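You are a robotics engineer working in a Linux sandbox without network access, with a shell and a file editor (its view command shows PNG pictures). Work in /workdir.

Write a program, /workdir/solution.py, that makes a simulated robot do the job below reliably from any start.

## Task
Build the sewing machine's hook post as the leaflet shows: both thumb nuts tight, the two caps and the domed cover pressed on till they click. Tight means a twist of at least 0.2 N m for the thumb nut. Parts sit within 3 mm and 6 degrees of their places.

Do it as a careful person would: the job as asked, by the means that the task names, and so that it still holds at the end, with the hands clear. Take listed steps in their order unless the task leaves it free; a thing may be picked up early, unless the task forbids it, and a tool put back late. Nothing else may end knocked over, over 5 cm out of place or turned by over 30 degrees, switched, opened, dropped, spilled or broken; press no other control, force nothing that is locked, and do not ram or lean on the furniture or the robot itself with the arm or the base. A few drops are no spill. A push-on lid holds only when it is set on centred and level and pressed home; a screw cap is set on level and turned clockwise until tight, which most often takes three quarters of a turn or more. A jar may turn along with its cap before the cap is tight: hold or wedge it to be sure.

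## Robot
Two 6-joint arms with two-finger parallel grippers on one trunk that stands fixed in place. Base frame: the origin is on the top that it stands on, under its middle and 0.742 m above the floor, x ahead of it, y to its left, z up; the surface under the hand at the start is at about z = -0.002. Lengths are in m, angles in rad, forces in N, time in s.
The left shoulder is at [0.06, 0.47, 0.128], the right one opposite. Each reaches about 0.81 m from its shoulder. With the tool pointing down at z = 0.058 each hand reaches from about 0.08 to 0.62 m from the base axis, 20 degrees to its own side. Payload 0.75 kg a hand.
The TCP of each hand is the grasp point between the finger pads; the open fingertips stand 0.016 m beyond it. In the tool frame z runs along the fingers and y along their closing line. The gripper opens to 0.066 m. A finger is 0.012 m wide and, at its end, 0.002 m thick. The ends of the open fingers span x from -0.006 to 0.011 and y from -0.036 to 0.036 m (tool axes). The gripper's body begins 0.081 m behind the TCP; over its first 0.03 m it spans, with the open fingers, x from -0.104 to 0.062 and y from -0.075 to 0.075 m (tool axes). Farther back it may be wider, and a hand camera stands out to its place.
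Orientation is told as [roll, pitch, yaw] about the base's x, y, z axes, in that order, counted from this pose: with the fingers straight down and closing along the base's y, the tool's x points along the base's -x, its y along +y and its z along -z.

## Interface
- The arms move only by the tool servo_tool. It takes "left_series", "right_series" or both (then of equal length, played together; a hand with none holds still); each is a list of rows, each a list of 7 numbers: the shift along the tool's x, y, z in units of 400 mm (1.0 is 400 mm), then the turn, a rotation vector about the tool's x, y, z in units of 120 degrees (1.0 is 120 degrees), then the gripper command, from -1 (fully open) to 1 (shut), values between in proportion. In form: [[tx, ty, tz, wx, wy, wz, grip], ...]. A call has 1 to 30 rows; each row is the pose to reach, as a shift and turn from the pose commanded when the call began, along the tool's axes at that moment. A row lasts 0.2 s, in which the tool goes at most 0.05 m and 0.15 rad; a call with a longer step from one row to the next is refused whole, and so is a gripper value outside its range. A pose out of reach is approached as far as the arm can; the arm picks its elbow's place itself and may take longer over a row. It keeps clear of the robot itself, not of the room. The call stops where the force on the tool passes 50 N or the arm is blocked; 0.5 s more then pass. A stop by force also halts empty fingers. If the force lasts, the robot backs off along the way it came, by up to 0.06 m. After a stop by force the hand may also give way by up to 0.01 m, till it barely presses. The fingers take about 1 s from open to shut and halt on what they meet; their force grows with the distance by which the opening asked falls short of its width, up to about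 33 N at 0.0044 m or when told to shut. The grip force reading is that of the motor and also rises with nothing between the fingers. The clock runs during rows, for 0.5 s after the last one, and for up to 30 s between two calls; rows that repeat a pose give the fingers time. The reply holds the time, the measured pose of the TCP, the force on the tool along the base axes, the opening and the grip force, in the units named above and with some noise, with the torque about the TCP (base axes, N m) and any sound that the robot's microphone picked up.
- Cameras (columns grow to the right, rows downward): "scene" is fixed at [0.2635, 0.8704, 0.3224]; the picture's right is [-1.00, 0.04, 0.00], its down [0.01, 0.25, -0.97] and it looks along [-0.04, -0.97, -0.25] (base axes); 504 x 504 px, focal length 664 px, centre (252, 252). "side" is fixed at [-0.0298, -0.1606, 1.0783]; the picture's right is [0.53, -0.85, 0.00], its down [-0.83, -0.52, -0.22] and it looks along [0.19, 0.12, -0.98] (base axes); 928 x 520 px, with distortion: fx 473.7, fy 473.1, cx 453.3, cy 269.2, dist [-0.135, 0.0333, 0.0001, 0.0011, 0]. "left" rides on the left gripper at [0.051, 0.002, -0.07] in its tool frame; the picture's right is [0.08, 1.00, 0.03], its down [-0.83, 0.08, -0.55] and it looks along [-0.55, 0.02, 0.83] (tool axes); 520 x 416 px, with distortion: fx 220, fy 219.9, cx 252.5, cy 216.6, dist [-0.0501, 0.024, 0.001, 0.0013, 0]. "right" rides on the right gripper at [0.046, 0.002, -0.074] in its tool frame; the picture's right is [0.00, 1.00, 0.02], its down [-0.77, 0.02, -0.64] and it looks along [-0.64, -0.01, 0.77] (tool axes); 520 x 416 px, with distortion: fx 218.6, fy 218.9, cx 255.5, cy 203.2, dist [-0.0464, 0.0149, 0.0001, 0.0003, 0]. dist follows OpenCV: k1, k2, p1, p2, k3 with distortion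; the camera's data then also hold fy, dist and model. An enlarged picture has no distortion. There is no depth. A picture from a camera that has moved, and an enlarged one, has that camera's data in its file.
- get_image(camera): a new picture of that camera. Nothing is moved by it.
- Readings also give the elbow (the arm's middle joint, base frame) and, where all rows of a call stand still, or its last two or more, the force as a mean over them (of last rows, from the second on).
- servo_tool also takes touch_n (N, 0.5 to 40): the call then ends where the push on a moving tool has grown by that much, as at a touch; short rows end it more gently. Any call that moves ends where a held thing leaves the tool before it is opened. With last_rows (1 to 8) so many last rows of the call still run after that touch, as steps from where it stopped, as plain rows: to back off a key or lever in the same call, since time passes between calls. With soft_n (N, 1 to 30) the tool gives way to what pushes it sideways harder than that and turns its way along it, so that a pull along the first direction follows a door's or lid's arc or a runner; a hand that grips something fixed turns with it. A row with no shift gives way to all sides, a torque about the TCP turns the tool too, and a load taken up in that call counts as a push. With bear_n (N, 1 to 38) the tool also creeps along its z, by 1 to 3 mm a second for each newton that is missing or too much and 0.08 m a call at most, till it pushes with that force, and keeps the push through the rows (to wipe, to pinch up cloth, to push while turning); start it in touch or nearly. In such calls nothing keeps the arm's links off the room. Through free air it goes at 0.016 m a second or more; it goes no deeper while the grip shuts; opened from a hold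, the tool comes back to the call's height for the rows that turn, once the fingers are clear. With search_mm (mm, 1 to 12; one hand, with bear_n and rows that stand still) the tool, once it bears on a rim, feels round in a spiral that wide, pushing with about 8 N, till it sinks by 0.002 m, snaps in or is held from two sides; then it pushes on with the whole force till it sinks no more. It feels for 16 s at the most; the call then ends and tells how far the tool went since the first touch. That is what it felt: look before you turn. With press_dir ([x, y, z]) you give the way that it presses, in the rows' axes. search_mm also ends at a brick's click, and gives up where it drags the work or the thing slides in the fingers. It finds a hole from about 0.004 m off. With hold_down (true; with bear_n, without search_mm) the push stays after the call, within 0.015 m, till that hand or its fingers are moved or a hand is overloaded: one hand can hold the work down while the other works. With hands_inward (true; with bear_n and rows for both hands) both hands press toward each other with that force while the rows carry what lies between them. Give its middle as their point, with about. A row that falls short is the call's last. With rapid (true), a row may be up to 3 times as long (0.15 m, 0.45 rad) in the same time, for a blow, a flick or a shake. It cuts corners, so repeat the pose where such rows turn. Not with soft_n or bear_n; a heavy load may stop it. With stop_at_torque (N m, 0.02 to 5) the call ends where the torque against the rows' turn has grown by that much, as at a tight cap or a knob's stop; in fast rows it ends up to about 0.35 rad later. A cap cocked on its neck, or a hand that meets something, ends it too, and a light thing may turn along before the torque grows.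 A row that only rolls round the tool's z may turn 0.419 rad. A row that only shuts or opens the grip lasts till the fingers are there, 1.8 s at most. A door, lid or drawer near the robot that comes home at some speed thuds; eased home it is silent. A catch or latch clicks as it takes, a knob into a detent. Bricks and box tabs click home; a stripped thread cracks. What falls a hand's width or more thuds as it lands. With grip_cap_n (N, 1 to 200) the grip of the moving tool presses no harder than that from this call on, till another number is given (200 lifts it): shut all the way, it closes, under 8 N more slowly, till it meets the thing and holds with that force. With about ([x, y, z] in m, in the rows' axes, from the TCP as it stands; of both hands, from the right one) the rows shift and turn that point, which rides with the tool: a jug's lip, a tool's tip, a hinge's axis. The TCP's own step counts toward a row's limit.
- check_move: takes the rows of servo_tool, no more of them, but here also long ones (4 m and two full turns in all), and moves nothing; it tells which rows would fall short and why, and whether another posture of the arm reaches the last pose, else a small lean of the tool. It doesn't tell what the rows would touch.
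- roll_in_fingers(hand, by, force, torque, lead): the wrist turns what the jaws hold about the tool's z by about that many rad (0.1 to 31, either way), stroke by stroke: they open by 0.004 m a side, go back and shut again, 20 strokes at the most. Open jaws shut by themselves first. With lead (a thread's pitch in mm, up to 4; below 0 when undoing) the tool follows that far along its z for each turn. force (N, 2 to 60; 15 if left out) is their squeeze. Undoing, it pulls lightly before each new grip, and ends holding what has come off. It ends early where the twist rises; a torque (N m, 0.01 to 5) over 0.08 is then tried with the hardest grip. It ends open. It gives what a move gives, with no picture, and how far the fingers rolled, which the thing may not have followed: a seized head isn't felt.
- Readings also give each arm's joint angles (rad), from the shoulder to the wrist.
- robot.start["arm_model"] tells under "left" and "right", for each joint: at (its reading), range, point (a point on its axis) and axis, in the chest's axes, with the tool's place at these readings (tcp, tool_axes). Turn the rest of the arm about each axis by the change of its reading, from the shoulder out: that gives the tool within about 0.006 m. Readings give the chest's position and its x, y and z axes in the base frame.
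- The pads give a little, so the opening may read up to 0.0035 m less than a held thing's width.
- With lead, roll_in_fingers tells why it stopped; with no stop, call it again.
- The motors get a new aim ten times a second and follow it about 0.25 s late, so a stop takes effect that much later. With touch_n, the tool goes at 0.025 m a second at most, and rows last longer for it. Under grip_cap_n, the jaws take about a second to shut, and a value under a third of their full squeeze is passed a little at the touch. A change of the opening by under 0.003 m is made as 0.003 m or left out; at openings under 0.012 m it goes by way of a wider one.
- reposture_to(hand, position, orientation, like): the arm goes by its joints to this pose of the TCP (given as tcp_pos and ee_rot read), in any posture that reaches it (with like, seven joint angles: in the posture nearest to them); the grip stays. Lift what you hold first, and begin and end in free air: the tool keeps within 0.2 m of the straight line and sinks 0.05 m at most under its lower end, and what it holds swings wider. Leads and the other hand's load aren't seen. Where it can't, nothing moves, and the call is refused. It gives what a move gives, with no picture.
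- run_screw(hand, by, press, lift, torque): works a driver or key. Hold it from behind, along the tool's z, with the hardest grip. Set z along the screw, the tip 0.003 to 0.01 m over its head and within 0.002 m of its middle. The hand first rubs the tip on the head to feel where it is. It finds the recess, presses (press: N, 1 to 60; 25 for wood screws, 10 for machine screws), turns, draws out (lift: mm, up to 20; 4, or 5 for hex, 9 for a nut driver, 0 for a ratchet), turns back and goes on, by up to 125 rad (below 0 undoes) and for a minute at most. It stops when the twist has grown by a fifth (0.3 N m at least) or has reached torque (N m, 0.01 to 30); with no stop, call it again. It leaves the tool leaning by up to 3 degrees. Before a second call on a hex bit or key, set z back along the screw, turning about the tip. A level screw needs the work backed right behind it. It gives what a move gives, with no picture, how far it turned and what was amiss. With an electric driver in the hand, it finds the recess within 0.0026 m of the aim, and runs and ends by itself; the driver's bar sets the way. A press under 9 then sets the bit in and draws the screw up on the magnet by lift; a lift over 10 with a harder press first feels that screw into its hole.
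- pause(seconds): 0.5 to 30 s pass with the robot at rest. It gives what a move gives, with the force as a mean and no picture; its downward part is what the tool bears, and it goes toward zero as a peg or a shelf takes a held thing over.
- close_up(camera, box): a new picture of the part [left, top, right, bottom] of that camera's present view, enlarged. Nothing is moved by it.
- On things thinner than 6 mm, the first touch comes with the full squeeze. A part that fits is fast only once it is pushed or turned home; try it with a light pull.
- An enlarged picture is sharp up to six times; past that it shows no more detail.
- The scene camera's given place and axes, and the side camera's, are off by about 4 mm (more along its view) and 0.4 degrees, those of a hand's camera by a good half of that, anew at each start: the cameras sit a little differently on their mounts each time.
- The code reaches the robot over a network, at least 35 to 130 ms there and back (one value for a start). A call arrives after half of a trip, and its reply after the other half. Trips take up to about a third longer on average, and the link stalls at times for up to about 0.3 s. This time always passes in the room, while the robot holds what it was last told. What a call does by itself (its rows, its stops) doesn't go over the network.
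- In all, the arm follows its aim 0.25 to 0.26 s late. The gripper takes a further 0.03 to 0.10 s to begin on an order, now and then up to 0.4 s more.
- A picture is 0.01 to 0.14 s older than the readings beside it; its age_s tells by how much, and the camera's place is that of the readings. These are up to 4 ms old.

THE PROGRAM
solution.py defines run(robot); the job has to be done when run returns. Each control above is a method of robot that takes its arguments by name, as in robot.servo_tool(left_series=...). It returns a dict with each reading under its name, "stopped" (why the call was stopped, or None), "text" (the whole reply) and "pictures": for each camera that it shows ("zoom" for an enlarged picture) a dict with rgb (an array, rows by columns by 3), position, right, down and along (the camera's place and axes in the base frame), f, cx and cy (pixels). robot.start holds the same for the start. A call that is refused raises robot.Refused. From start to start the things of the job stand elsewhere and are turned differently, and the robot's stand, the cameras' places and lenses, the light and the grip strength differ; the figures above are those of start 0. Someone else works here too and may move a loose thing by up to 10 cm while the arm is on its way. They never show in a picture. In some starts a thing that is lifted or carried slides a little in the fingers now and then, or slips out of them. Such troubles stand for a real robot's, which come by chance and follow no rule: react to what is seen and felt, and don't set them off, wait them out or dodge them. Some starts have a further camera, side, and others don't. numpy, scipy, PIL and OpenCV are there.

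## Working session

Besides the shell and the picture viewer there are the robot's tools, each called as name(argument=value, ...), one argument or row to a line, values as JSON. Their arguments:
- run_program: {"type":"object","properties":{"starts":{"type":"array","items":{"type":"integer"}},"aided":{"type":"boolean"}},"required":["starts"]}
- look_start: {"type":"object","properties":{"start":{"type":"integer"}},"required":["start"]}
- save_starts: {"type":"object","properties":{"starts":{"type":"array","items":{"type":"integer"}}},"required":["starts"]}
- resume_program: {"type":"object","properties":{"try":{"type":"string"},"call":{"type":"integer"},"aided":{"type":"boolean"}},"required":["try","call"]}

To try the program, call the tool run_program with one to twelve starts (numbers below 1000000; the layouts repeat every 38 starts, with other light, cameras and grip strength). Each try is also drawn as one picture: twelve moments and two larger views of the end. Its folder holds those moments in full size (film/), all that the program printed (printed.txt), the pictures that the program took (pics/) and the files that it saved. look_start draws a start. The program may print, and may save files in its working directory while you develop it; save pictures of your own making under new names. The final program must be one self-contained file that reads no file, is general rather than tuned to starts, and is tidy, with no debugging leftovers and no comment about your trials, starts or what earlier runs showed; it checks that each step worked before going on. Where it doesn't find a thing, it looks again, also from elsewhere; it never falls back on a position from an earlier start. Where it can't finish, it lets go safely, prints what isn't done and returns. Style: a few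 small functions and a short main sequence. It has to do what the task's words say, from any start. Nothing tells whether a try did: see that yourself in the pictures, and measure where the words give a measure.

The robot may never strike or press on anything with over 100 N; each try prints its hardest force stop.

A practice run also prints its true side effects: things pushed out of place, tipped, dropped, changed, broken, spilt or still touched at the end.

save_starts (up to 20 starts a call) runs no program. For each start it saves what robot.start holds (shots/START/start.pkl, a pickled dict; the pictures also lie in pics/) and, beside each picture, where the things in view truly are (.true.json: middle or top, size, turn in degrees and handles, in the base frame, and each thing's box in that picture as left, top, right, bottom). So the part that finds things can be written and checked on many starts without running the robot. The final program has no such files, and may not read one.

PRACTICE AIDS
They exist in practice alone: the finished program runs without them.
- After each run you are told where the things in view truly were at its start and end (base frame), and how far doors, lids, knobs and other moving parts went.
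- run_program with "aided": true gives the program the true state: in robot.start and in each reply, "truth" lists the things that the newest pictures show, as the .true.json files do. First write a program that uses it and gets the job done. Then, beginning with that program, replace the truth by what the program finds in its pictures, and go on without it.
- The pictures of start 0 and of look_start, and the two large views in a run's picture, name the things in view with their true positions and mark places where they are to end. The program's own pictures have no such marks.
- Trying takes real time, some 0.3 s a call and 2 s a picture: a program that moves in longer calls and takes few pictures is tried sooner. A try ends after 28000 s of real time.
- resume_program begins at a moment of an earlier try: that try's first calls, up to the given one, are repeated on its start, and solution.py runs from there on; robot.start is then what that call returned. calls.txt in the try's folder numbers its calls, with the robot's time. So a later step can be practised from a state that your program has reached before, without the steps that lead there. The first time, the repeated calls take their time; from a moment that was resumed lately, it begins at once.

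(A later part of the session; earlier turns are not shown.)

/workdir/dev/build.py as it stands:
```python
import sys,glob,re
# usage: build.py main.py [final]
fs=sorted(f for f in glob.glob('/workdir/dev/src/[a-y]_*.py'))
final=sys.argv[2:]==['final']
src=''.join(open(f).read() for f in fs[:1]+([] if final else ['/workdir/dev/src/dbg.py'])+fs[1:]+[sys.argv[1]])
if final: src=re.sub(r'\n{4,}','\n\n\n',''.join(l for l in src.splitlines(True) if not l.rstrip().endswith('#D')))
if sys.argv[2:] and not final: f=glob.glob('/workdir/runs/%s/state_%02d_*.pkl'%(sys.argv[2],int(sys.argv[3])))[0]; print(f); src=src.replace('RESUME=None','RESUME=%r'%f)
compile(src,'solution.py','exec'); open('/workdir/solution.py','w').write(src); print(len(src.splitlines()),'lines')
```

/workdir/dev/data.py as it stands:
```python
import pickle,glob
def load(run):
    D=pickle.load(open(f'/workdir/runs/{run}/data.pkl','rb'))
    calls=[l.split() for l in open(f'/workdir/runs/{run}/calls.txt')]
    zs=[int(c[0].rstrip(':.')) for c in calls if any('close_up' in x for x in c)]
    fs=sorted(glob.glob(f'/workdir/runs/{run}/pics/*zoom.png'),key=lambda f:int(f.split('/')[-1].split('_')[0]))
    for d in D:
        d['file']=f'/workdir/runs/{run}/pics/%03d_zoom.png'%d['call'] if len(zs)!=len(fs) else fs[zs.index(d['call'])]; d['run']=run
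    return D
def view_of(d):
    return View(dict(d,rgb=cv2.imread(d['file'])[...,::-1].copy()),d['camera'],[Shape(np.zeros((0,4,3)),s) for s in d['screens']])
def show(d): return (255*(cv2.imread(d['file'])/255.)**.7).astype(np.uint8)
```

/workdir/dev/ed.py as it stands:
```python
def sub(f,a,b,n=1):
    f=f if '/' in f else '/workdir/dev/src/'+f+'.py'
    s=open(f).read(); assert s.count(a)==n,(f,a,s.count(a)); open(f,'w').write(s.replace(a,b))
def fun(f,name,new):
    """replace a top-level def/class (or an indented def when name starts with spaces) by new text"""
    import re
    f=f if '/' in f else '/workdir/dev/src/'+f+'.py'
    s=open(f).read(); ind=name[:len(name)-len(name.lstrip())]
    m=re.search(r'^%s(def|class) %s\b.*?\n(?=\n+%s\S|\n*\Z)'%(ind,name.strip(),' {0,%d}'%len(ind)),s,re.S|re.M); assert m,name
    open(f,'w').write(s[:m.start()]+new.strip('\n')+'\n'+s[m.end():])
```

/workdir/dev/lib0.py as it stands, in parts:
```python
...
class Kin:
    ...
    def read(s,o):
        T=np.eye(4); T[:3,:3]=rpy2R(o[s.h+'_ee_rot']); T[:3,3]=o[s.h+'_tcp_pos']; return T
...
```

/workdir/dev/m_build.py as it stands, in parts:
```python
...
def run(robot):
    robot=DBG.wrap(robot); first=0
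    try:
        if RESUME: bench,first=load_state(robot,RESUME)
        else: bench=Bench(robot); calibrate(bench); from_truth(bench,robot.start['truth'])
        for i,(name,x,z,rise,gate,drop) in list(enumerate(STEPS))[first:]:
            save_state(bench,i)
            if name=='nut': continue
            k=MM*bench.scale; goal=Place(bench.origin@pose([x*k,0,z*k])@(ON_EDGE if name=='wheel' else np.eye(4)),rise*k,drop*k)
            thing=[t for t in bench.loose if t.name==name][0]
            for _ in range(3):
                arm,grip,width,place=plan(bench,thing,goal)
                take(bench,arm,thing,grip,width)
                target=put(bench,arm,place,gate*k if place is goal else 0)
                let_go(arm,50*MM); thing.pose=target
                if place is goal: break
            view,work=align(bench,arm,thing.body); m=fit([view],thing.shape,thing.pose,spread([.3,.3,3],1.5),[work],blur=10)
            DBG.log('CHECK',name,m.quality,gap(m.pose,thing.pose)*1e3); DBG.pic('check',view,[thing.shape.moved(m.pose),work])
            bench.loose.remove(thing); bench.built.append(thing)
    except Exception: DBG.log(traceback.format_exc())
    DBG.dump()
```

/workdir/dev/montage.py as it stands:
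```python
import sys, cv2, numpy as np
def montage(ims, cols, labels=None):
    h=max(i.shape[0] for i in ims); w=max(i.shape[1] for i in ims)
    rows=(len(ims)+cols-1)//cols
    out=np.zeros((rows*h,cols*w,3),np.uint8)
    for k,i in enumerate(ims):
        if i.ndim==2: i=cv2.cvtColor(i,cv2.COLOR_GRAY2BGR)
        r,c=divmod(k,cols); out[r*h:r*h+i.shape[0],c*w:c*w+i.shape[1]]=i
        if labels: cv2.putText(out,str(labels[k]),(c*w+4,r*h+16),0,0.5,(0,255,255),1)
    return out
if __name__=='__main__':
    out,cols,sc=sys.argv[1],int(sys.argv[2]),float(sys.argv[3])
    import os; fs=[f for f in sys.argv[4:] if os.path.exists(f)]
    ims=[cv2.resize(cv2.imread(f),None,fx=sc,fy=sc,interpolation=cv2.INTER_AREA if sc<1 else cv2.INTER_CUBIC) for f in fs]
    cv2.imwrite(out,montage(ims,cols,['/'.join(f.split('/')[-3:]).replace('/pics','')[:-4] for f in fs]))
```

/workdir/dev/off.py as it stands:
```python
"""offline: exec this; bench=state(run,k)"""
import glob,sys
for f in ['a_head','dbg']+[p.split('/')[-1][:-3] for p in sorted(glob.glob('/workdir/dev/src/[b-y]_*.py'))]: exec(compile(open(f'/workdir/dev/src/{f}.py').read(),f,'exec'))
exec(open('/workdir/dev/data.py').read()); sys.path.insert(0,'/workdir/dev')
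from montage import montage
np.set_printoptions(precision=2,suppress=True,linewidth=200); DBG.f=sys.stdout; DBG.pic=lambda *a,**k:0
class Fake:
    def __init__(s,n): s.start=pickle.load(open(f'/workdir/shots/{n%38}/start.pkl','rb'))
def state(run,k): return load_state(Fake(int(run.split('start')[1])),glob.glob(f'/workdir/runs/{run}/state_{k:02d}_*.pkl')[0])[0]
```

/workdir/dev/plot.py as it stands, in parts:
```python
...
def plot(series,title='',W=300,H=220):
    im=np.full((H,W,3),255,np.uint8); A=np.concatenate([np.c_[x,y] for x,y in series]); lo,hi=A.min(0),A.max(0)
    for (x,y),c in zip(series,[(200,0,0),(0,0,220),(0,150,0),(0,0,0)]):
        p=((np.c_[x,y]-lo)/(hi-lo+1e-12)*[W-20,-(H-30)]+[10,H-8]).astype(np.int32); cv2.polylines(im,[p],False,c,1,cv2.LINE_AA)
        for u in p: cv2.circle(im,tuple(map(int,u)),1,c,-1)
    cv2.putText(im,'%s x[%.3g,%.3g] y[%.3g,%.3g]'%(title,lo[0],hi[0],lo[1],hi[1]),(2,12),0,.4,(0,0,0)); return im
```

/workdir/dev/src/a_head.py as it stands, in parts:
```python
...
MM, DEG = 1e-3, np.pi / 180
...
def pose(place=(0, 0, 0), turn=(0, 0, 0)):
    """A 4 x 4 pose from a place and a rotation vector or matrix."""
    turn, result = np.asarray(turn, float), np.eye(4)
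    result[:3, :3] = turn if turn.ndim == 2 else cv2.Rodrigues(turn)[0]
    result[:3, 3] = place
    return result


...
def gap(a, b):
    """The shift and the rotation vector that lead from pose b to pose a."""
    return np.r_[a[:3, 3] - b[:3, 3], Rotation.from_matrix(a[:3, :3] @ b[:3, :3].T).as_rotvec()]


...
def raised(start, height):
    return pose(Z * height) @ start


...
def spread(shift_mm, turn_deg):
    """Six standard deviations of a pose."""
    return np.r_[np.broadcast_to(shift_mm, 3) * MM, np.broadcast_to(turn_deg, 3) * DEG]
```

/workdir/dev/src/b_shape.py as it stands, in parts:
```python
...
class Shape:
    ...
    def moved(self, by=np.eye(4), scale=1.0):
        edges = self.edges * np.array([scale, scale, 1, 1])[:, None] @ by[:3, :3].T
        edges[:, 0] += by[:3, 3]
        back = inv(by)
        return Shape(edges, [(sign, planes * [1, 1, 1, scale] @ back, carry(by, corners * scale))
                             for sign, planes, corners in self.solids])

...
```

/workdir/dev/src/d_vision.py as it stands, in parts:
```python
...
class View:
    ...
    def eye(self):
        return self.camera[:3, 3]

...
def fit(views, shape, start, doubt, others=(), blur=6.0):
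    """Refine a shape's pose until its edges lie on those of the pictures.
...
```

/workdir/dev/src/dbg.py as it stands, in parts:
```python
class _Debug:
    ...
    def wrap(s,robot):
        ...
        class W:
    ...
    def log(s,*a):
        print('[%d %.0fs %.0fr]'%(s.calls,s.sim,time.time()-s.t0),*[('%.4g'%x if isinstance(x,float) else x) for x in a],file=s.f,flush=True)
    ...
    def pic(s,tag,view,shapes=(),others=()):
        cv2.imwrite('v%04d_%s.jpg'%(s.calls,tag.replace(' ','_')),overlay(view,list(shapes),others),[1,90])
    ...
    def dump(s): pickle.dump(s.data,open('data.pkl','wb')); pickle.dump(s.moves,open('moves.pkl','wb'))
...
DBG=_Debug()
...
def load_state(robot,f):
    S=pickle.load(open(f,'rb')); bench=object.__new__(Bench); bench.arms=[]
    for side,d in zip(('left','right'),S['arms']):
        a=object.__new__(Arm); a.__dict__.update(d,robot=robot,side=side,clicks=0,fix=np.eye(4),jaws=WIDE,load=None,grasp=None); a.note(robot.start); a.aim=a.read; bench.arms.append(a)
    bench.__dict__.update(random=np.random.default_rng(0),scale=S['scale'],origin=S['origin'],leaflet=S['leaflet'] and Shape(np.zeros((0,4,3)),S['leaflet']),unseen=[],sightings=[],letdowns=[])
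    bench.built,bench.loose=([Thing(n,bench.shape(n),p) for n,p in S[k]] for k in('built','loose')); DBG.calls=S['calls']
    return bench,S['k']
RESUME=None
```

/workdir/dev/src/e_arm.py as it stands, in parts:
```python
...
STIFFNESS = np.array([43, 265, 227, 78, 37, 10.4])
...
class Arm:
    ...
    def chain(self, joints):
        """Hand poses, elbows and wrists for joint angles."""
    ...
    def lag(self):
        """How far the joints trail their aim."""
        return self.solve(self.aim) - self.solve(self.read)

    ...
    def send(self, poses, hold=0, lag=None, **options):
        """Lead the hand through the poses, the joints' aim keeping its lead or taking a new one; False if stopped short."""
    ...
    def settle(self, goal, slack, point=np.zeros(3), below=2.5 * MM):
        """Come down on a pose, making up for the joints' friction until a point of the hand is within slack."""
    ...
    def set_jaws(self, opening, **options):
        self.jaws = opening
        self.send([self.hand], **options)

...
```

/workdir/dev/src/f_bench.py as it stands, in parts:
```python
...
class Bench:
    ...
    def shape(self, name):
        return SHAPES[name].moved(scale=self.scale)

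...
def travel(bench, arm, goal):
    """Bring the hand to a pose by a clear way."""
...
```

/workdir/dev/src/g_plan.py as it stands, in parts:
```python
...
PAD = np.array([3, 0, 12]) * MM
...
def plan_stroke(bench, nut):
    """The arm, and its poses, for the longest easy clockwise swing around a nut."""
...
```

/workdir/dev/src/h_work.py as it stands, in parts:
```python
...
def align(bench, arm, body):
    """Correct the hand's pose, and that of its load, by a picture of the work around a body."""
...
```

```bash
cd /workdir; W=200 dev/lg 015_start18 276 500 | grep -v -E 'align|load'
```

```text
276 plan nut 0.5352 via 0 left 0 lean -15
281 pre nut 0.472 [-6.7 -5.3 1.0 -2.3 -0.7 0. ]
283 pre nut 0.4741 [-0.2 -0.4 0.0 -2.2 -0.6 0. ]
284 settle [0.9 -1.7 -15.6 -6.4 6.5 0.3] [0. -0.8 2.7] [-8.3 -4.8 6.8 8.2 -8.6 -4.9]
285 settle [0.2 0.7 -2.7 4.0 1.6 0.1] [-0.4 0.2 3. ] [-6.6 -3.4 8.0 5.6 -8.7 -1.4]
286 settle [0.4 0.4 0.0 1.7 -1.2 3.7] [0.3 -0.2 2.7] [-5.7 -3.1 5.4 4.9 -2.1 -2.9]
287 gripped 25.5 26.7 [-0.4 -0.3 -0.3 -1.6 -0.0 -5.8]
295 settle [-0.7 -1.4 -6.2 -5.8 1.1 -2.6] [0.4 1.2 1.6] [-6.7 -4.0 -1.2 -0.7 -3.7 2.4]
296 settle [-1.0 0.0 -2.9 2.4 -0.2 -2.7] [0.5 -1.7 2.3] [-10.0 -5.1 7.0 -0.6 -14.6 3.3]
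297 settle [-0.1 0.7 0.3 5.7 -2.4 4.1] [1.1 -0.2 3. ] [-12.3 -6.1 3.4 9.4 -7.7 -9.9]
298 settle [0.3 -0.8 1.4 -4.8 -2.0 -4.4] [0.8 -0.6 1.5] [-11.8 -6.3 -0.1 7.1 -5.9 -3.6]
299 settle [0.0 -0.3 1.5 -3.2 2.1 1.2 ] [0.7 -1.2 1.9] [-10.1 -7.3 1.8 1.6 -8.6 0.2]
299 sink [0.0 -0.3 -14.3 -10.3 -2.5 2.7] [0.7 -1.2 1.9] [0.15, 0.19, 0.0] [-10.1 -7.3 1.8 1.6 -8.6 0.2]
300 sink [0.1 0.9 -13.5 -5.3 -2.2 0.0] [0.1 -0.9 3.4] [0.24, 0.09, -0.0] [-8.2 -3.7 4.8 0.4 -10.8 5.5]
301 sink [0.6 0.2 -10.4 -6.3 -3.7 3.1] [-0.9 0.7 3.4] [0.21, 0.07, -0.0] [-7.2 -3.0 3.7 0.8 -10.8 3.9]
302 sink [0.3 1.3 -7.8 -3.1 -2.0 0.9] [0.2 -2.2 3.4] [0.19, 0.08, -0.0] [-4.9 -3.2 4.8 0.7 -7.8 6.8]
303 sink [0.1 2.1 -4.1 -0.5 -0.1 4.6] [0. -2.6 2.2] [0.17, 0.07, -0.0] [-2.8 -5.6 4.5 2.8 -0.3 2.5 ]
304 sink [0.1 2.0 -4.1 -0.5 -0.1 4.6] [1. -3.8 4.9] [0.24, 0.14, -0.0] [-0.9 -0.4 8.3 1.5 -4.3 4.2 ]
305 sink [0.3 2.3 -4.1 4.1 -4.7 3.6] [-0.7 -2.1 9. ] [-0.2, -0.2, 0.0] [-1.9 5.2 11.4 11.5 -2.2 -3.1]
306 relaxed [0.1 2.3 -4.1 4.3 -4.8 5.7] [0. 1.4 1.8]
306 left 4.143
307 left 3.137
310 stroke 4.135 left 7 15
313 CHECK 0.5146 [0.6 -0.5 3.9 8.6 3.6 -0. ] [(-86.0, 0.047)]
318 l 2 [245.3 118. 67.6] F [-0.3 0. 10.9] T [0.52, -0.04, 0.0] w 25.5 32.8
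319 l 2 [245.7 118.3 67.7] F [-1. 3. 3.1] T [0.01, -0.22, 0.0] w 25.5 33.5
320 l 2 [245.7 118.2 67.6] F [-1.3 4.3 3.4] T [-0.07, -0.08, 0.0] w 25.5 33.2
321 l 2 [245.5 118.5 67.5] F [-1.6 1.8 3. ] T [-0.16, -0.17, 0.0] w 25.5 33.2
322 l 2 [245.3 118.7 67.3] F [-2.3 3.6 3.6] T [-0.28, -0.1, 0.0] w 25.5 32.6
323 l 2 [245.2 118.7 67. ] F [-2.1 4.4 3.4] T [-0.31, -0.16, 0.0] w 25.5 33
327 CHECK 0.5081 [0.7 -0.1 3.7 -7.7 3.5 -0. ] [(-176.0, 0.046)]
330 l 2 [245.4 119.3 68.1] F [-0.4 0. 4.7] T [0.51, -0.02, -0.0] w 25.5 33
331 l 2 [245.5 119.3 68.4] F [-1.8 3. -0.1] T [0.05, -0.26, -0.0] w 25.5 32.8
332 l 2 [245.8 119.9 67.9] F [-3.9 5.5 -0.2] T [-0.01, -0.37, -0.0] w 25.5 32.9
333 l 2 [245.7 119.6 67.8] F [-3.4 6.7 -0.2] T [-0.29, -0.47, -0.0] w 25.5 32.7
334 l 2 [245.6 120. 67.8] F [-4. 7.1 -0.7] T [-0.26, -0.37, 0.0] w 25.5 33.1
335 l 2 [245.9 120.1 67.7] F [-5.2 9.9 -0.1] T [-0.32, -0.43, 0.0] w 25.5 33.1
339 CHECK 0.5349 [0.7 -0.0 3.3 -7.2 1.6 0. ] [(94.0, 0.046)]
345 l 2 [245.7 118.4 68.3] F [-2.9 2.3 13.2] T [0.36, 0.0, 0.0] w 25.5 33
346 l 2 [245.9 118.3 68.2] F [-0.5 -0.5 11.1] T [0.43, -0.05, 0.0] w 25.5 33.1
347 l 2 [245.7 118.6 68.1] F [-3. 3.4 4.3] T [-0.06, -0.38, 0.0] w 25.5 32.8
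348 l 2 [245.6 118.7 67.9] F [-3.7 6.8 8. ] T [-0.23, -0.19, 0.0] w 25.5 32.8
349 l 2 [245.1 118.9 67.7] F [-3.6 6.6 8.4] T [-0.06, -0.35, 0.0] w 25.5 33.6
350 l 2 [244.7 119.2 67.5] F [-5.2 6.3 7.9] T [-0.08, -0.27, 0.0] w 25.5 33
354 CHECK 0.5301 [0.7 -0.1 3.2 -12.9 3.8 -0. ] [(4.0, 0.046)]
357 l 2 [245.4 119.4 66.7] F [0. -2. 2.2] T [0.39, -0.04, -0.0] w 25.5 32.6
358 l 2 [245.4 119.4 66.7] F [-0.9 0.6 -1.5] T [-0.05, -0.4, -0.0] w 25.5 32.8
359 l 2 [245.8 119.8 66.6] F [-4.4 6.9 0.3] T [-0.07, -0.48, 0.0] w 25.5 33.5
360 l 2 [245.9 120. 66.5] F [-2.1 5.7 -0.5] T [-0.04, -0.41, 0.0] w 25.5 33
361 l 2 [246. 120. 66.3] F [-2.9 6.3 0.1] T [-0.07, -0.43, -0.0] w 25.5 32.6
362 l 2 [245.8 120.3 66.2] F [-3.6 7.2 0.2] T [-0.14, -0.51, -0.0] w 25.5 32.7
366 CHECK 0.5141 [0.7 0.0 2.8 -8.7 0.1 0. ] [(-86.0, 0.046)]
371 l 2 [245.6 118.6 67. ] F [-0.6 1.2 13.7] T [0.49, 0.09, 0.0] w 25.5 33.2
372 l 2 [245.8 118.8 67. ] F [0.1 1.7 6.4] T [0.26, -0.24, 0.0] w 25.5 32.9
373 l 2 [245.8 119. 66.8] F [-3.6 5.8 5.1] T [-0.21, -0.39, -0.0] w 25.5 33.2
374 l 2 [246. 119.3 66.8] F [-3.5 5.5 5.4] T [-0.05, -0.45, 0.0] w 25.5 33.2
375 l 2 [245.6 119.7 66.3] F [-2.2 4.1 4.7] T [-0.32, -0.43, 0.0] w 25.5 33.2
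376 l 2 [245.6 119.6 66.3] F [-2.8 3.6 4.7] T [-0.1, -0.39, 0.0] w 25.5 33.2
380 CHECK 0.5338 [0.7 -0.0 2.7 -13.3 2.8 -0. ] [(-176.0, 0.045)]
384 l 2 [245.8 118.9 66.2] F [-1.5 3.6 4.9] T [0.46, -0.15, 0.0] w 25.5 32.5
385 l 2 [246. 118.9 66. ] F [-4. 7.9 -1.4] T [0.1, -0.4, -0.0] w 25.5 32.8
386 l 2 [246. 119.4 66.2] F [-4. 6.6 -0.5] T [-0.01, -0.42, -0.0] w 25.5 33.9
387 l 2 [245.9 119.7 65.9] F [-5.4 9.3 -0.4] T [-0.13, -0.54, 0.0] w 25.5 33.3
388 l 2 [245.6 119.7 65.7] F [-5.7 8.5 -0.3] T [-0.15, -0.56, -0.0] w 25.5 33
389 l 2 [245.2 119.9 65.5] F [-5. 8.1 -1.2] T [-0.32, -0.45, 0.0] w 25.5 32.8
393 CHECK 0.5364 [0.7 0. 2.1 -9.3 3.0 0. ] [(94.0, 0.045)]
399 l 2 [245.4 119. 65.5] F [-0.4 0.3 10. ] T [0.38, -0.11, -0.0] w 25.5 32.6
400 l 2 [245.7 118.9 65.2] F [0.6 -0.6 6.7] T [0.44, -0.14, -0.0] w 25.5 32.8
401 l 2 [245.6 119.2 65.2] F [-2.2 4.2 1.3] T [-0.18, -0.52, -0.0] w 25.5 32.8
402 l 2 [245.5 119.5 65. ] F [-3.2 5. 2.1] T [-0.16, -0.51, 0.0] w 25.5 32.6
403 l 2 [245.5 119.4 64.7] F [-3.8 4.9 2.6] T [-0.32, -0.47, 0.0] w 25.5 32.5
404 l 2 [245.3 119.8 64.3] F [-3.8 7.2 2.7] T [-0.43, -0.43, 0.0] w 25.5 33.1
408 CHECK 0.5297 [0.7 -0.0 2.1 -12.4 4.4 -0. ] [(3.0, 0.045)]
411 l 2 [245.6 119.4 65.4] F [-0.7 2.1 3.3] T [0.45, -0.11, 0.0] w 25.5 32.6
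412 l 2 [245.6 119.6 65.4] F [-1.4 2.5 4.5] T [0.48, -0.17, -0.0] w 25.5 33.3
413 l 2 [245.7 119.6 65.4] F [-2. 4.3 -2.5] T [-0.14, -0.44, -0.0] w 25.5 33
414 l 2 [245.8 120. 65.2] F [-5.5 9.1 -0.3] T [-0.23, -0.45, -0.0] w 25.5 33.2
415 l 2 [245.7 120.4 65. ] F [-3.4 4.7 -0.5] T [0.0, -0.48, -0.0] w 25.5 32.8
416 l 2 [245.6 120.5 64.8] F [-3.9 8.5 0.4] T [-0.29, -0.49, 0.0] w 25.5 32.9
420 CHECK 0.529 [0.7 -0.0 1.7 -7.0 1.7 0. ] [(-86.0, 0.045)]
425 l 2 [245.6 118.7 66.6] F [-0.5 0.4 13.5] T [0.5, 0.12, 0.0] w 25.5 32.7
426 l 2 [245.6 118.6 66.4] F [-2.4 5.4 9.4] T [0.16, -0.23, -0.0] w 25.5 32.7
427 l 2 [245.8 118.9 66.3] F [-2. 3.8 4.6] T [-0.02, -0.37, 0.0] w 25.5 32.8
428 l 2 [245.5 119.2 66. ] F [-4. 8.6 7.5] T [-0.13, -0.28, 0.0] w 25.5 33.3
429 l 2 [245.5 119.3 65.9] F [-3.9 6.3 6.2] T [-0.13, -0.42, 0.0] w 25.5 34
430 l 2 [245.2 119.6 65.4] F [-3.6 6.4 5.7] T [-0.37, -0.19, 0.1] w 25.5 32.5
434 CHECK 0.5084 [0.7 -0.0 1.6 -7.7 3.9 0. ] [(-176.0, 0.044)]
437 l 2 [245.8 118.7 64.9] F [-0.4 -0.3 2.9] T [0.51, 0.08, -0.0] w 25.5 32.9
438 l 2 [245.8 118.8 64.7] F [-2.4 4.1 0. ] T [0.01, -0.4, -0.0] w 25.5 32.9
439 l 2 [246. 118.9 64.6] F [-3. 4.9 -2.1] T [-0.15, -0.44, 0.0] w 25.5 33.1
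440 l 2 [245.8 119.3 64.4] F [-2.7 3. -2. ] T [-0.29, -0.2, -0.0] w 25.5 32.7
441 l 2 [245.5 119.3 64.3] F [-3.4 3.9 -3.1] T [-0.34, -0.43, -0.0] w 25.5 32.4
442 l 2 [245.4 119.7 64.2] F [-3.4 5.1 -3.3] T [-0.26, -0.41, 0.0] w 25.5 33.5
446 CHECK 0.5291 [0.7 -0.0 1.1 -7.0 2.4 0. ] [(94.0, 0.044)]
451 l 2 [246.2 118. 66.6] F [-0.3 -2.1 10.3] T [0.45, 0.02, 0.0] w 25.5 32.9
452 l 2 [245.9 118.2 66.4] F [-0.4 1.6 8.4] T [0.08, -0.26, -0.0] w 25.5 32.4
453 l 2 [245.6 118.2 66.5] F [-2.1 3.9 3.5] T [-0.12, -0.41, 0.0] w 25.5 32.6
454 l 2 [245.2 118.4 66.3] F [-3.2 4.7 4.2] T [-0.08, -0.45, 0.0] w 25.5 33.2
455 l 2 [245. 118.7 66.1] F [-4.3 5.8 5.7] T [-0.13, -0.41, 0.0] w 25.5 33.2
456 l 2 [244.6 119.2 66.1] F [-6. 7.7 8.3] T [-0.14, -0.22, 0.0] w 25.5 32.6
460 CHECK 0.5188 [0.7 -0.0 1.2 -10.8 0.8 -0. ] [(4.0, 0.044)]
463 l 2 [245.1 119.2 64.7] F [-0.5 2.1 8.9] T [0.54, 0.08, 0.0] w 25.5 32.8
464 l 2 [245.6 119.4 64.7] F [-0.1 1.7 6.7] T [0.48, -0.09, 0.0] w 25.5 32.8
465 l 2 [245.4 119.9 64.6] F [-3.7 6.7 -0.3] T [-0.24, -0.4, -0.0] w 25.5 32.7
466 l 2 [246. 120.1 64.3] F [-4.5 8.6 0.3] T [-0.3, -0.34, -0.0] w 25.5 32.9
467 l 2 [245.7 120.1 64.1] F [-5.4 9.1 0.7] T [-0.1, -0.5, 0.0] w 25.5 32.9
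468 l 2 [245.8 120.2 63.9] F [-6.1 10.6 1.3] T [-0.36, -0.31, 0.0] w 25.5 33.2
472 CHECK 0.5192 [0.7 0. 0.9 -8.9 0.1 -0. ] [(-86.0, 0.044)]
479 l 2 [245.8 118.3 66.6] F [-0.7 0.4 12.7] T [0.46, 0.03, 0.0] w 25.5 32.8
480 l 2 [245.9 118.2 66.4] F [-2.5 5.9 9.4] T [0.05, -0.25, 0.0] w 25.5 32.5
481 l 2 [245.6 118.5 66.2] F [-4. 6.9 8.2] T [-0.17, -0.31, -0.0] w 25.5 33.5
482 l 2 [245.7 118.8 65.9] F [-4.6 6.2 8.8] T [-0.06, -0.34, 0.0] w 25.5 33.4
483 l 2 [245.3 119.1 65.6] F [-4.3 6.9 8.2] T [-0.24, -0.26, 0.0] w 25.5 33.4
484 l 2 [245.1 119.2 65.7] F [-4.5 7.7 9. ] T [-0.27, -0.15, 0.0] w 25.5 33
488 CHECK 0.5126 [0.8 -0.0 0.7 -9.5 2.0 -0. ] [(-176.0, 0.043)]
491 l 2 [246.1 117.8 64.6] F [0.7 -1.7 3.5] T [0.48, 0.01, 0.0] w 25.5 32.7
492 l 2 [246.2 117.9 64.6] F [1. -1.6 0.4] T [-0.04, -0.41, -0.0] w 25.5 33.1
493 l 2 [246.1 118. 64.5] F [-1.5 1.9 -2.7] T [-0.26, -0.43, 0.0] w 25.5 33.1
494 l 2 [245.5 118.4 64.3] F [-3.8 4.5 0.4] T [-0.23, -0.44, 0.0] w 25.5 32.5
495 l 2 [245.1 118.6 64.3] F [-2.8 2.2 -1.5] T [-0.38, -0.35, 0.0] w 25.5 33.2
496 l 2 [244.9 119.1 64.1] F [-4.9 3.2 -1.1] T [-0.43, -0.28, 0.0] w 25.5 33.5
```

```bash
cd /workdir
cat > dev/m_nut.py <<'E'
def run(robot):
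    robot=DBG.wrap(robot); first=0
    try:
        bench,first=load_state(robot,RESUME)
        k=MM*bench.scale; target=bench.origin@pose([-82*k,0,36.4*k])
        thing=[t for t in bench.loose if t.name=='nut'][0]; thing.pose=target
        arm,hands=plan_stroke(bench,thing); arm.set_jaws(45*MM)
        travel(bench,arm,raised(hands[0],25*MM)); h=0
        for s in range(5):
            view,work=align(bench,arm,thing.body); m=fit([view],thing.shape,raised(target,h),spread([.5,.5,3],[1.5,1.5,.01]),[work],blur=10)
            DBG.log('CHECK',m.quality,gap(m.pose,thing.pose)*1e3,[(t['yaw'],t['centre'][2]) for t in DBG.truth if 'nut' in t['name']][:1]); DBG.pic('check',view,[thing.shape.moved(m.pose),work])
            arm.settle(raised(hands[0],h),1.5*MM,PAD); free=arm.lag; arm.set_jaws(0); T=[]; L=[]
            for a in range(5,91,5):
                arm.send([target@pose(turn=-Z*a*DEG)@inv(target)@hands[0]]*2,lag=free); T.append(arm.reply[arm.side+'_ft_torque'][2]); L.append(arm.lag[5]*1e3)
            DBG.log('Tz',[int(t*100) for t in T],'lag6',[int(l) for l in L])
            arm.send([arm.hand]*2,lag=free); arm.set_jaws(45*MM)
            arm.send(raised(hands[::-1],h+3*MM),lag=free)
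    except Exception: DBG.log(traceback.format_exc())
    DBG.dump()
E
python3 dev/build.py dev/m_nut.py 012_start18 5; tail -1 runs/015_start18/calls.txt
```

```text
/workdir/runs/012_start18/state_05_276.pkl
1173 lines
499 583.6 s servo_tool
```

resume_program(
  try="015_start18",
  call=499,
  aided=true,
)

```text
start 18: the program ran to its end; ended at 723 s after 130 calls; force stops 0; side effects: none; picture: runs/016_start18/film.png
truly, at the start (base frame, m): flanged bush middle [0.273, 0.22, 0.007], turned 75.0 degrees; short feed shaft middle [0.358, 0.393, 0.067], turned -51.0 degrees; flanged bush middle [0.117, 0.285, 0.007], turned 34.0 degrees; long hook shaft middle [0.356, 0.313, 0.077], turned -101.0 degrees; post column middle [0.294, -0.285, 0.051], turned -64.0 degrees; head plate middle [0.134, -0.019, 0.008], turned -158.0 degrees; ball bearing middle [0.126, -0.115, -0.003], turned -93.0 degrees; rotary hook middle [0.127, 0.089, 0.007], turned 168.0 degrees; green bobbin middle [0.359, 0.16, -0.001], turned -38.0 degrees; feed wheel middle [0.206, 0.235, 0.012], turned 99.0 degrees; thumb nut middle [0.054, 0.178, 0.006], turned 31.0 degrees; thumb nut middle [0.024, 0.338, 0.006], turned 64.0 degrees; bobbin cap middle [0.161, -0.292, -0.002], turned -14.0 degrees; needle plate cap middle [0.35, 0.076, 0.0], turned -143.0 degrees; domed cover middle [0.166, -0.175, 0.014], turned -36.0 degrees; shaft block middle [0.357, 0.353, 0.008], turned -91.0 degrees
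truly, at the end (base frame, m): short feed shaft middle [0.255, 0.055, 0.074], turned -178.0 degrees; long hook shaft middle [0.258, 0.017, 0.084], turned -101.0 degrees; post column middle [0.256, 0.036, 0.079], turned -86.0 degrees; head plate middle [0.134, -0.019, 0.008], turned -158.0 degrees; ball bearing middle [0.126, -0.115, -0.003], turned -93.0 degrees; rotary hook middle [0.127, 0.089, 0.007], turned 168.0 degrees; green bobbin middle [0.359, 0.16, -0.001], turned -38.0 degrees; feed wheel middle [0.206, 0.235, 0.012], turned 99.0 degrees; thumb nut middle [0.251, 0.119, 0.042], turned 5.0 degrees; thumb nut middle [0.024, 0.338, 0.006], turned 64.0 degrees; bobbin cap middle [0.161, -0.292, -0.002], turned -14.0 degrees; needle plate cap middle [0.35, 0.076, 0.0], turned -143.0 degrees; domed cover middle [0.166, -0.175, 0.014], turned -36.0 degrees; slotted block middle [0.208, 0.235, 0.0], turned -81.0 degrees; shaft block middle [0.351, 0.355, 0.008], turned -91.0 degrees; leaflet middle [0.528, 0.038, 0.118], turned -86.0 degrees
```

```bash
cd /workdir; W=250 dev/lg 016_start18 276 500 | grep -v -E 'align|load'; cat > /tmp/t2.py <<'E'
exec(open('/workdir/dev/off.py').read())
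b=state('012_start18',5); arm=b.arms[0]
M=[m for m in pickle.load(open('/workdir/runs/015_start18/moves.pkl','rb')) if m['side']=='left']
tau=[];lag=[]
for m in M:
    h=arm.chain(m['q'])[0]; J=np.array([gap(x,h) for x in arm.chain(m['q']+1e-5*np.eye(6))[0]])/1e-5
    tau.append(-J@np.r_[m['F'],m['T']]); lag.append(m['aim']-m['q'])
tau,lag=np.array(tau),np.array(lag)
for j in range(6):
    p=np.polyfit(lag[20:,j],tau[20:,j],1); print(j,p,'res',np.std(tau[20:,j]-np.polyval(p,lag[20:,j])),'range',np.percentile(tau[:,j],[2,98]),np.percentile(lag[:,j],[2,98])*1e3)
E
python3 /tmp/t2.py
```

```text
276 stroke 4.135 left 7 15
279 CHECK 0.5365 [0.7 -0.6 0.4 9.7 5.1 -0. ] [(94.0, 0.043)]
300 Tz [2, 3, 5, 0, 3, -2, -1, 5, 4, 0, 2, 4, 7, 4, 2, 2, 6, 8] lag6 [-4, 3, -6, -12, 0, -8, -3, -15, -11, -11, -9, -11, -5, 4, -7, 4, 6, -1]
304 CHECK 0.5248 [0.8 -0.1 0.1 -5.1 3.5 0. ] [(5.0, 0.043)]
328 Tz [1, 1, 3, 2, -3, 2, 1, -1, 3, 2, 2, 1, 5, -4, 3, 11, 1, 6] lag6 [6, -2, -7, -6, -6, -11, -17, -12, 2, -1, -11, -9, -6, -4, 0, -7, 3, -7]
332 CHECK 0.5288 [0.8 -0.1 -0.2 -5.5 2.2 0. ] [(-85.0, 0.043)]
353 Tz [2, 3, -2, -5, -2, -2, 1, -1, -4, 1, 0, 0, 0, 2, 2, 5, 2, 5] lag6 [-17, -4, -17, -9, -12, 0, -16, 2, -2, -10, -1, -4, -11, 3, -9, -2, -10, 0]
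357 CHECK 0.5531 [0.7 -0.0 -0.4 -8.9 1.4 0. ] [(-176.0, 0.042)]
376 Tz [8, 8, 0, -6, 2, -3, -3, 2, 1, 3, 1, 5, 0, 0, 7, 8, 4, 14] lag6 [1, -8, -2, -13, 4, 4, -5, 4, -3, 2, -2, -7, -13, -12, -10, -2, 0, -1]
380 CHECK 0.4946 [0.4 0.3 -0.6 6.1 8.8 -0. ] [(95.0, 0.042)]
403 Tz [5, 7, 1, 2, 2, 1, 2, 4, -1, 1, 3, 6, 3, 3, 3, 3, 7, 4] lag6 [-1, -14, 0, 0, 3, 3, -10, -8, -11, -14, -7, -7, -8, -11, -5, 2, -5, 2]
0 [45.54  0.38] res 0.23972721999596808 range [-0.49  0.57] [-13.65  -1.9 ]
1 [139.72   1.6 ] res 1.0582648373546475 range [-1.56  4.18] [-21.18   7.84]
2 [187.19   0.74] res 0.8550752816366674 range [-3.35  3.3 ] [-20.09   8.36]
3 [23.7  -0.17] res 0.14891360134501352 range [-0.51  0.28] [-6.53 14.39]
4 [-13.27  -0.46] res 0.5315065008618451 range [-1.66  0.6 ] [-19.19   8.41]
5 [-3.11 -0.03] res 0.06232104305329241 range [-0.15  0.08] [-13.9    8.48]
```

```bash
cd /workdir; cat dev/plot.py | head -20; cat > /tmp/t2.py <<'E'
exec(open('/workdir/dev/off.py').read())
b=state('012_start18',5); arm=b.arms[0]
M=[m for m in pickle.load(open('/workdir/runs/015_start18/moves.pkl','rb')) if m['side']=='left'][25:]
D=np.array([gap(arm.chain(m['aim'])[0],arm.chain(m['q'])[0]) for m in M])*1e3; W=np.array([np.r_[m['F'],m['T']] for m in M])
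A=np.c_[D,np.ones(len(D))]; c=np.linalg.lstsq(A,W,rcond=None)[0]; print(c.T); print((W-A@c).std(0),W.std(0),D.std(0))
for m,d,w in list(zip(M,D,W))[20:44]: print(m['call'],m['fn'][-2][:6].ljust(6),d.round(1),w[:3],w[3:],((m['aim']-m['q'])*1e3).round())
print(M[30]['q'])
E
python3 /tmp/t2.py
```

```text
import cv2,numpy as np
def plot(series,title='',W=300,H=220):
    im=np.full((H,W,3),255,np.uint8); A=np.concatenate([np.c_[x,y] for x,y in series]); lo,hi=A.min(0),A.max(0)
    for (x,y),c in zip(series,[(200,0,0),(0,0,220),(0,150,0),(0,0,0)]):
        p=((np.c_[x,y]-lo)/(hi-lo+1e-12)*[W-20,-(H-30)]+[10,H-8]).astype(np.int32); cv2.polylines(im,[p],False,c,1,cv2.LINE_AA)
        for u in p: cv2.circle(im,tuple(map(int,u)),1,c,-1)
    cv2.putText(im,'%s x[%.3g,%.3g] y[%.3g,%.3g]'%(title,lo[0],hi[0],lo[1],hi[1]),(2,12),0,.4,(0,0,0)); return im
[[-0.82  1.17  0.28 -0.12 -0.1  -0.03 -1.66]
 [ 0.89 -2.31 -0.48  0.24  0.08  0.06  1.03]
 [ 0.32  0.28 -1.39 -0.32  0.05 -0.05  5.94]
 [-0.05  0.07 -0.06 -0.04 -0.    0.    0.02]
 [-0.03  0.07 -0.02 -0.01 -0.03 -0.02 -0.27]
 [ 0.01 -0.01 -0.    0.   -0.   -0.    0.01]]
[1.07 1.73 2.02 0.17 0.12 0.03] [1.84 3.   3.95 0.23 0.21 0.04] [ 1.07  2.16  4.26 11.61  6.69  3.67]
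332 run    [ -1.1  -6.7   7.4 -15.7  -8.2  -9. ] [-3.9  5.5 -0.2] [-0.01 -0.37 -0.01] [-10.  -5. -18.   0.   5.  -2.]
333 run    [ -0.9  -6.2   7.3 -21.2  -8.9  -7.2] [-3.4  6.7 -0.2] [-0.29 -0.47 -0.01] [ -8.  -9. -12.  -4.  -2.   1.]
334 run    [ -0.6  -6.4   7.  -19.1  -6.9  -8.4] [-4.   7.1 -0.7] [-0.26 -0.37  0.02] [ -8.  -6. -15.  -5.   2.   3.]
335 run    [ -0.7  -6.5   7.  -18.   -7.5  -6. ] [-5.2  9.9 -0.1] [-0.32 -0.43  0.04] [ -9.  -6. -16.  -4.   2.  -1.]
336 run    [ -0.2  -4.9   8.4 -22.6 -23.1  -5.1] [-1.4  2.5  0.2] [-0.16 -0.11  0.06] [-11. -18.  -4.   8. -11.  -7.]
337 set_ja [ -1.5  -3.2   8.2 -14.1 -16.2  -7.3] [ 1.84 -2.29 -0.41] [ 0.19  0.14 -0.03] [-10. -18.  -4.   8.   0.  -7.]
338 run    [ -0.8  -4.8   8.7 -18.7 -15.   -9.9] [-0.2  1.  -4. ] [-0.22  0.03  0.  ] [ -9. -14.  -9.   9.   0.  -4.]
340 slide  [ -0.6  -3.9   5.5 -16.2 -10.5  -3.1] [-0.4  1.8  0.6] [ 0.14  0.03 -0.02] [-7. -8. -6.  7. -4. -9.]
341 slide  [-0.8 -2.3  1.9 -8.7 -6.8 -2.6] [ 0.1 -0.1  3.2] [0.2  0.1  0.08] [-6. -3. -1.  7. -6. -8.]
342 slide  [-1.  -1.9  0.9 -3.8 -6.8 -7.9] [-1.   1.5  2. ] [-0.25 -0.02  0.  ] [-6. -1. -0.  7. -5. -3.]
343 slide  [ -0.9  -1.8   0.9  -3.8  -6.9 -10.4] [ 0.5 -2.4  4.3] [0.2  0.15 0.12] [-5. -1.  0.  6. -5.  1.]
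344 set_ja [-1.4 -2.   0.8 -3.9 -4.1 -9. ] [-0.25  0.72  2.66] [-0.08  0.13  0.04] [-6. -1. -1.  3. -4.  1.]
345 run    [-1.6 -1.5 -1.5 -6.9 -3.6 -9.6] [-2.9  2.3 13.2] [0.36 0.   0.08] [ -5.   1.   7.   1. -16.   3.]
346 run    [-1.5 -1.3 -1.4  1.6 -0.8 -3.4] [-0.5 -0.5 11.1] [ 0.43 -0.05  0.01] [-6.  4. -1.  3. -3. -4.]
347 run    [-1.2 -1.5 -1.5  4.1  0.3  0.7] [-3.   3.4  4.3] [-0.06 -0.38  0.03] [ -6.   6.  -4.   5.   1. -10.]
348 run    [ -0.9  -1.5  -1.4   5.2   0.6 -12.1] [-3.7  6.8  8. ] [-0.23 -0.19  0.03] [-4.  8. -6.  1.  4.  7.]
349 run    [-0.4 -1.7 -1.2  2.8 -4.7 -3.8] [-3.6  6.6  8.4] [-0.06 -0.35  0.07] [-6.  6. -4.  7. -3. -5.]
350 run    [ 0.2 -1.9 -1.2  2.6 -4.6 -9.1] [-5.2  6.3  7.9] [-0.08 -0.27  0.07] [-5.  7. -7.  6. -0.  2.]
351 run    [ -0.6  -1.2   0.3  -3.3 -10.1  -2.8] [-0.6  0.6  9. ] [ 0.14  0.11 -0.04] [-6. -3.  3.  7. -9. -5.]
352 set_ja [-1.2 -1.6  1.6 -4.8 -8.8 -6.8] [0.05 0.31 4.07] [ 0.04  0.13 -0.04] [-7. -5.  1.  5. -5. -2.]
353 run    [ -1.4  -5.5   8.3 -17.8 -14.9 -11.1] [-0.9  1.9 -1.9] [-0.25 -0.01 -0.01] [-12. -12. -10.   9.   1.  -5.]
355 slide  [ -0.6  -6.2  10.3 -27.2 -15.1  -5.8] [ 1.5 -2.  -3.5] [0.23 0.   0.  ] [ -9. -16. -11.   7.  -3.  -8.]
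356 set_ja [ -1.7  -6.2   9.6 -25.6 -19.2 -10.5] [ 0.33  0.47 -2.03] [-0.28 -0.05  0.01] [-14. -16.  -7.  14.  -6. -12.]
357 run    [ -0.8  -7.    9.5 -33.4 -14.8 -12.7] [ 0.  -2.   2.2] [ 0.39 -0.04 -0.01] [ -8. -16.  -6.  -1. -14.   4.]
[-1.17 -1.24  1.79  0.22  0.76 -0.6 ]
```

```bash
cd /workdir; cat > /tmp/t2.py <<'E'
exec(open('/workdir/dev/off.py').read()); from plot import plot
b=state('012_start18',5); arm=b.arms[0]
M=[m for m in pickle.load(open('/workdir/runs/015_start18/moves.pkl','rb')) if m['side']=='left'][25:]
tau=[];lag=[]
for m in M:
    h=arm.chain(m['q'])[0]; J=np.array([gap(x,h) for x in arm.chain(m['q']+1e-5*np.eye(6))[0]])/1e-5
    tau.append(-J@np.r_[m['F'],m['T']]); lag.append(m['aim']-m['q'])
print(-inv(J.T@np.diag(1/STIFFNESS)@J)*1e-3)
tau,lag=np.array(tau),np.array(lag)*1e3
cv2.imwrite('/tmp/m.png',montage([plot([(lag[:,j],tau[:,j])],'j%d'%j,400,300) for j in range(6)],3))
E
python3 /tmp/t2.py
```

```text
[[-1.33  1.87 -0.08 -0.33 -0.39  0.03]
 [ 1.87 -4.97  0.12  1.    0.35  0.2 ]
 [-0.08  0.12 -1.74 -0.18 -0.22  0.01]
 [-0.33  1.   -0.18 -0.25 -0.05 -0.06]
 [-0.39  0.35 -0.22 -0.05 -0.27  0.06]
 [ 0.03  0.2   0.01 -0.06  0.06 -0.04]]
```

View /tmp/m.png

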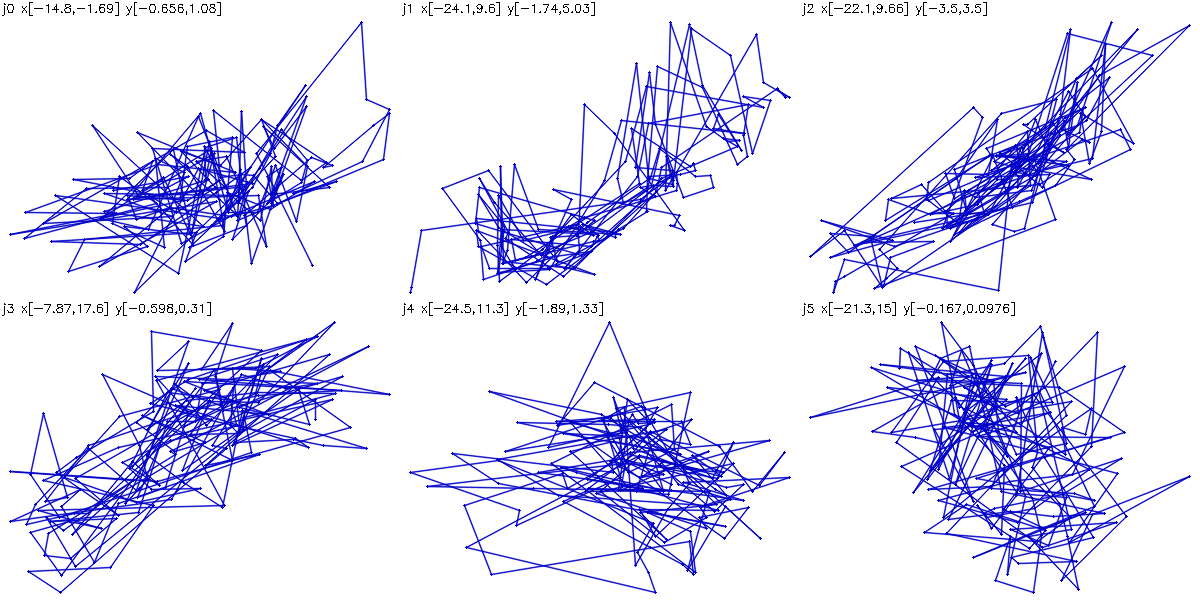

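```bash
cd /workdir; sed -i 's/for s in range(5):/for s in range(6):/; s/range(5,91,5)/range(10,91,10)/; s/; h=0$/; h=-1*MM/' dev/m_nut.py
python3 dev/build.py dev/m_nut.py 012_start18 5; tail -1 runs/016_start18/calls.txt
```

```text
/workdir/runs/012_start18/state_05_276.pkl
1173 lines
629 722.8 s servo_tool
```

resume_program(
  try="016_start18",
  call=629,
  aided=true,
)

```text
start 18: the program ran to its end; ended at 846 s after 99 calls; force stops 0; side effects: none; picture: runs/017_start18/film.png
truly, at the start (base frame, m): flanged bush middle [0.273, 0.22, 0.007], turned 75.0 degrees; short feed shaft middle [0.358, 0.393, 0.067], turned -51.0 degrees; flanged bush middle [0.117, 0.285, 0.007], turned 34.0 degrees; long hook shaft middle [0.356, 0.313, 0.077], turned -101.0 degrees; post column middle [0.294, -0.285, 0.051], turned -64.0 degrees; head plate middle [0.134, -0.019, 0.008], turned -158.0 degrees; ball bearing middle [0.126, -0.115, -0.003], turned -93.0 degrees; rotary hook middle [0.127, 0.089, 0.007], turned 168.0 degrees; green bobbin middle [0.359, 0.16, -0.001], turned -38.0 degrees; feed wheel middle [0.206, 0.235, 0.012], turned 99.0 degrees; thumb nut middle [0.054, 0.178, 0.006], turned 31.0 degrees; thumb nut middle [0.024, 0.338, 0.006], turned 64.0 degrees; bobbin cap middle [0.161, -0.292, -0.002], turned -14.0 degrees; needle plate cap middle [0.35, 0.076, 0.0], turned -143.0 degrees; domed cover middle [0.166, -0.175, 0.014], turned -36.0 degrees; shaft block middle [0.357, 0.353, 0.008], turned -91.0 degrees
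truly, at the end (base frame, m): short feed shaft middle [0.255, 0.055, 0.074], turned -178.0 degrees; long hook shaft middle [0.258, 0.017, 0.084], turned -101.0 degrees; post column middle [0.256, 0.036, 0.079], turned -86.0 degrees; head plate middle [0.134, -0.019, 0.008], turned -158.0 degrees; ball bearing middle [0.126, -0.115, -0.003], turned -93.0 degrees; rotary hook middle [0.127, 0.089, 0.007], turned 168.0 degrees; feed wheel middle [0.206, 0.235, 0.012], turned 99.0 degrees; thumb nut middle [0.251, 0.119, 0.042], turned -82.0 degrees; thumb nut middle [0.024, 0.338, 0.006], turned 64.0 degrees; bobbin cap middle [0.161, -0.292, -0.002], turned -14.0 degrees; needle plate cap middle [0.35, 0.076, 0.0], turned -143.0 degrees; domed cover middle [0.166, -0.175, 0.014], turned -36.0 degrees; slotted block middle [0.208, 0.235, 0.0], turned -81.0 degrees; shaft block middle [0.351, 0.355, 0.008], turned -91.0 degrees; leaflet middle [0.528, 0.038, 0.118], turned -86.0 degrees
```

```bash
cd /workdir; W=250 dev/lg 017_start18 276 500 | grep -v -E 'align|load'
```

```text
276 stroke 4.135 left 7 15
279 CHECK 0.5136 [0.8 -0.7 -1.2 10.2 1.8 -0. ] [(5.0, 0.042)]
292 Tz [2, 0, -1, -2, 0, 4, 28, 41, 35] lag6 [0, 5, -4, 4, 3, 6, 29, 40, 29]
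296 CHECK 0.4852 [0.3 0.2 -0.9 12.0 19.0 -0. ] [(-72.0, 0.042)]
307 Tz [16, 36, 33, 10, 23, 40, 17, 24, 46] lag6 [11, 43, 26, 12, 28, 42, 20, 22, 46]
311 CHECK 0.4815 [0.5 0.3 -1.0 7.9 4.9 -0. ] [(-76.0, 0.042)]
324 Tz [28, 14, 40, 6, 16, 47, 23, 20, 53] lag6 [29, 21, 50, 16, 21, 44, 20, 10, 53]
328 CHECK 0.5061 [0.3 0.3 -0.8 4.1 11.8 0. ] [(-78.0, 0.042)]
339 Tz [22, 14, 46, 11, 8, 45, 27, 12, 45] lag6 [29, 15, 59, 19, 14, 49, 28, 5, 52]
343 CHECK 0.4882 [0.3 0.1 -1. -2.3 15.6 0. ] [(-79.0, 0.042)]
357 Tz [32, 8, 40, 12, 1, 42, 38, 14, 47] lag6 [31, 5, 60, 24, 11, 40, 17, 9, 48]
361 CHECK 0.4945 [0.2 0.3 -0.8 6.1 18.4 -0.0] [(-80.0, 0.042)]
372 Tz [33, 13, 48, 16, 14, 43, 28, 16, 40] lag6 [36, 17, 55, 22, 23, 39, 38, 14, 43]
```

```bash
cd /workdir
python3 - <<'E'
exec(open('/workdir/dev/ed.py').read())
sub('/workdir/dev/m_build.py',"gate*k if place is goal else 0)","gate*k if place is goal else 0,36 if place is goal and name in('bobbin cap','needle cap','dome') else 12)")
E
python3 dev/build.py dev/m_build.py 013_start18 11
```

```text
/workdir/runs/013_start18/state_11_515.pkl
1179 lines
```

resume_program(
  try="013_start18",
  call=515,
  aided=true,
)

```text
start 18: the program ran to its end; ended at 914 s after 144 calls; force stops 0; side effects: none; picture: runs/018_start18/film.png
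truly, at the start (base frame, m): flanged bush middle [0.273, 0.22, 0.007], turned 75.0 degrees; short feed shaft middle [0.358, 0.393, 0.067], turned -51.0 degrees; flanged bush middle [0.117, 0.285, 0.007], turned 34.0 degrees; long hook shaft middle [0.356, 0.313, 0.077], turned -101.0 degrees; post column middle [0.294, -0.285, 0.051], turned -64.0 degrees; head plate middle [0.134, -0.019, 0.008], turned -158.0 degrees; ball bearing middle [0.126, -0.115, -0.003], turned -93.0 degrees; rotary hook middle [0.127, 0.089, 0.007], turned 168.0 degrees; green bobbin middle [0.359, 0.16, -0.001], turned -38.0 degrees; feed wheel middle [0.206, 0.235, 0.012], turned 99.0 degrees; thumb nut middle [0.054, 0.178, 0.006], turned 31.0 degrees; thumb nut middle [0.024, 0.338, 0.006], turned 64.0 degrees; bobbin cap middle [0.161, -0.292, -0.002], turned -14.0 degrees; needle plate cap middle [0.35, 0.076, 0.0], turned -143.0 degrees; domed cover middle [0.166, -0.175, 0.014], turned -36.0 degrees; shaft block middle [0.357, 0.353, 0.008], turned -91.0 degrees
truly, at the end (base frame, m): long hook shaft middle [0.257, 0.017, 0.084], turned -101.0 degrees; post column middle [0.257, 0.036, 0.079], turned -86.0 degrees; head plate middle [0.257, 0.036, 0.145], turned -86.0 degrees; ball bearing middle [0.146, 0.064, -0.003], turned -166.0 degrees; rotary hook middle [0.257, 0.018, 0.167], turned -104.0 degrees; green bobbin middle [0.169, -0.491, 0.005], turned 85.0 degrees; feed wheel middle [0.255, 0.058, 0.162], turned 94.0 degrees; thumb nut middle [0.054, 0.178, 0.006], turned 31.0 degrees; thumb nut middle [0.024, 0.338, 0.006], turned 64.0 degrees; bobbin cap middle [0.261, 0.021, 0.179], turned 126.0 degrees; needle plate cap middle [0.255, 0.058, 0.168], turned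 93.0 degrees; domed cover middle [0.166, -0.175, 0.014], turned -36.0 degrees; shaft block middle [0.351, 0.355, 0.008], turned -91.0 degrees; slotted block middle [0.206, 0.238, 0.0], turned -82.0 degrees; leaflet middle [0.528, 0.038, 0.118], turned -86.0 degrees
```

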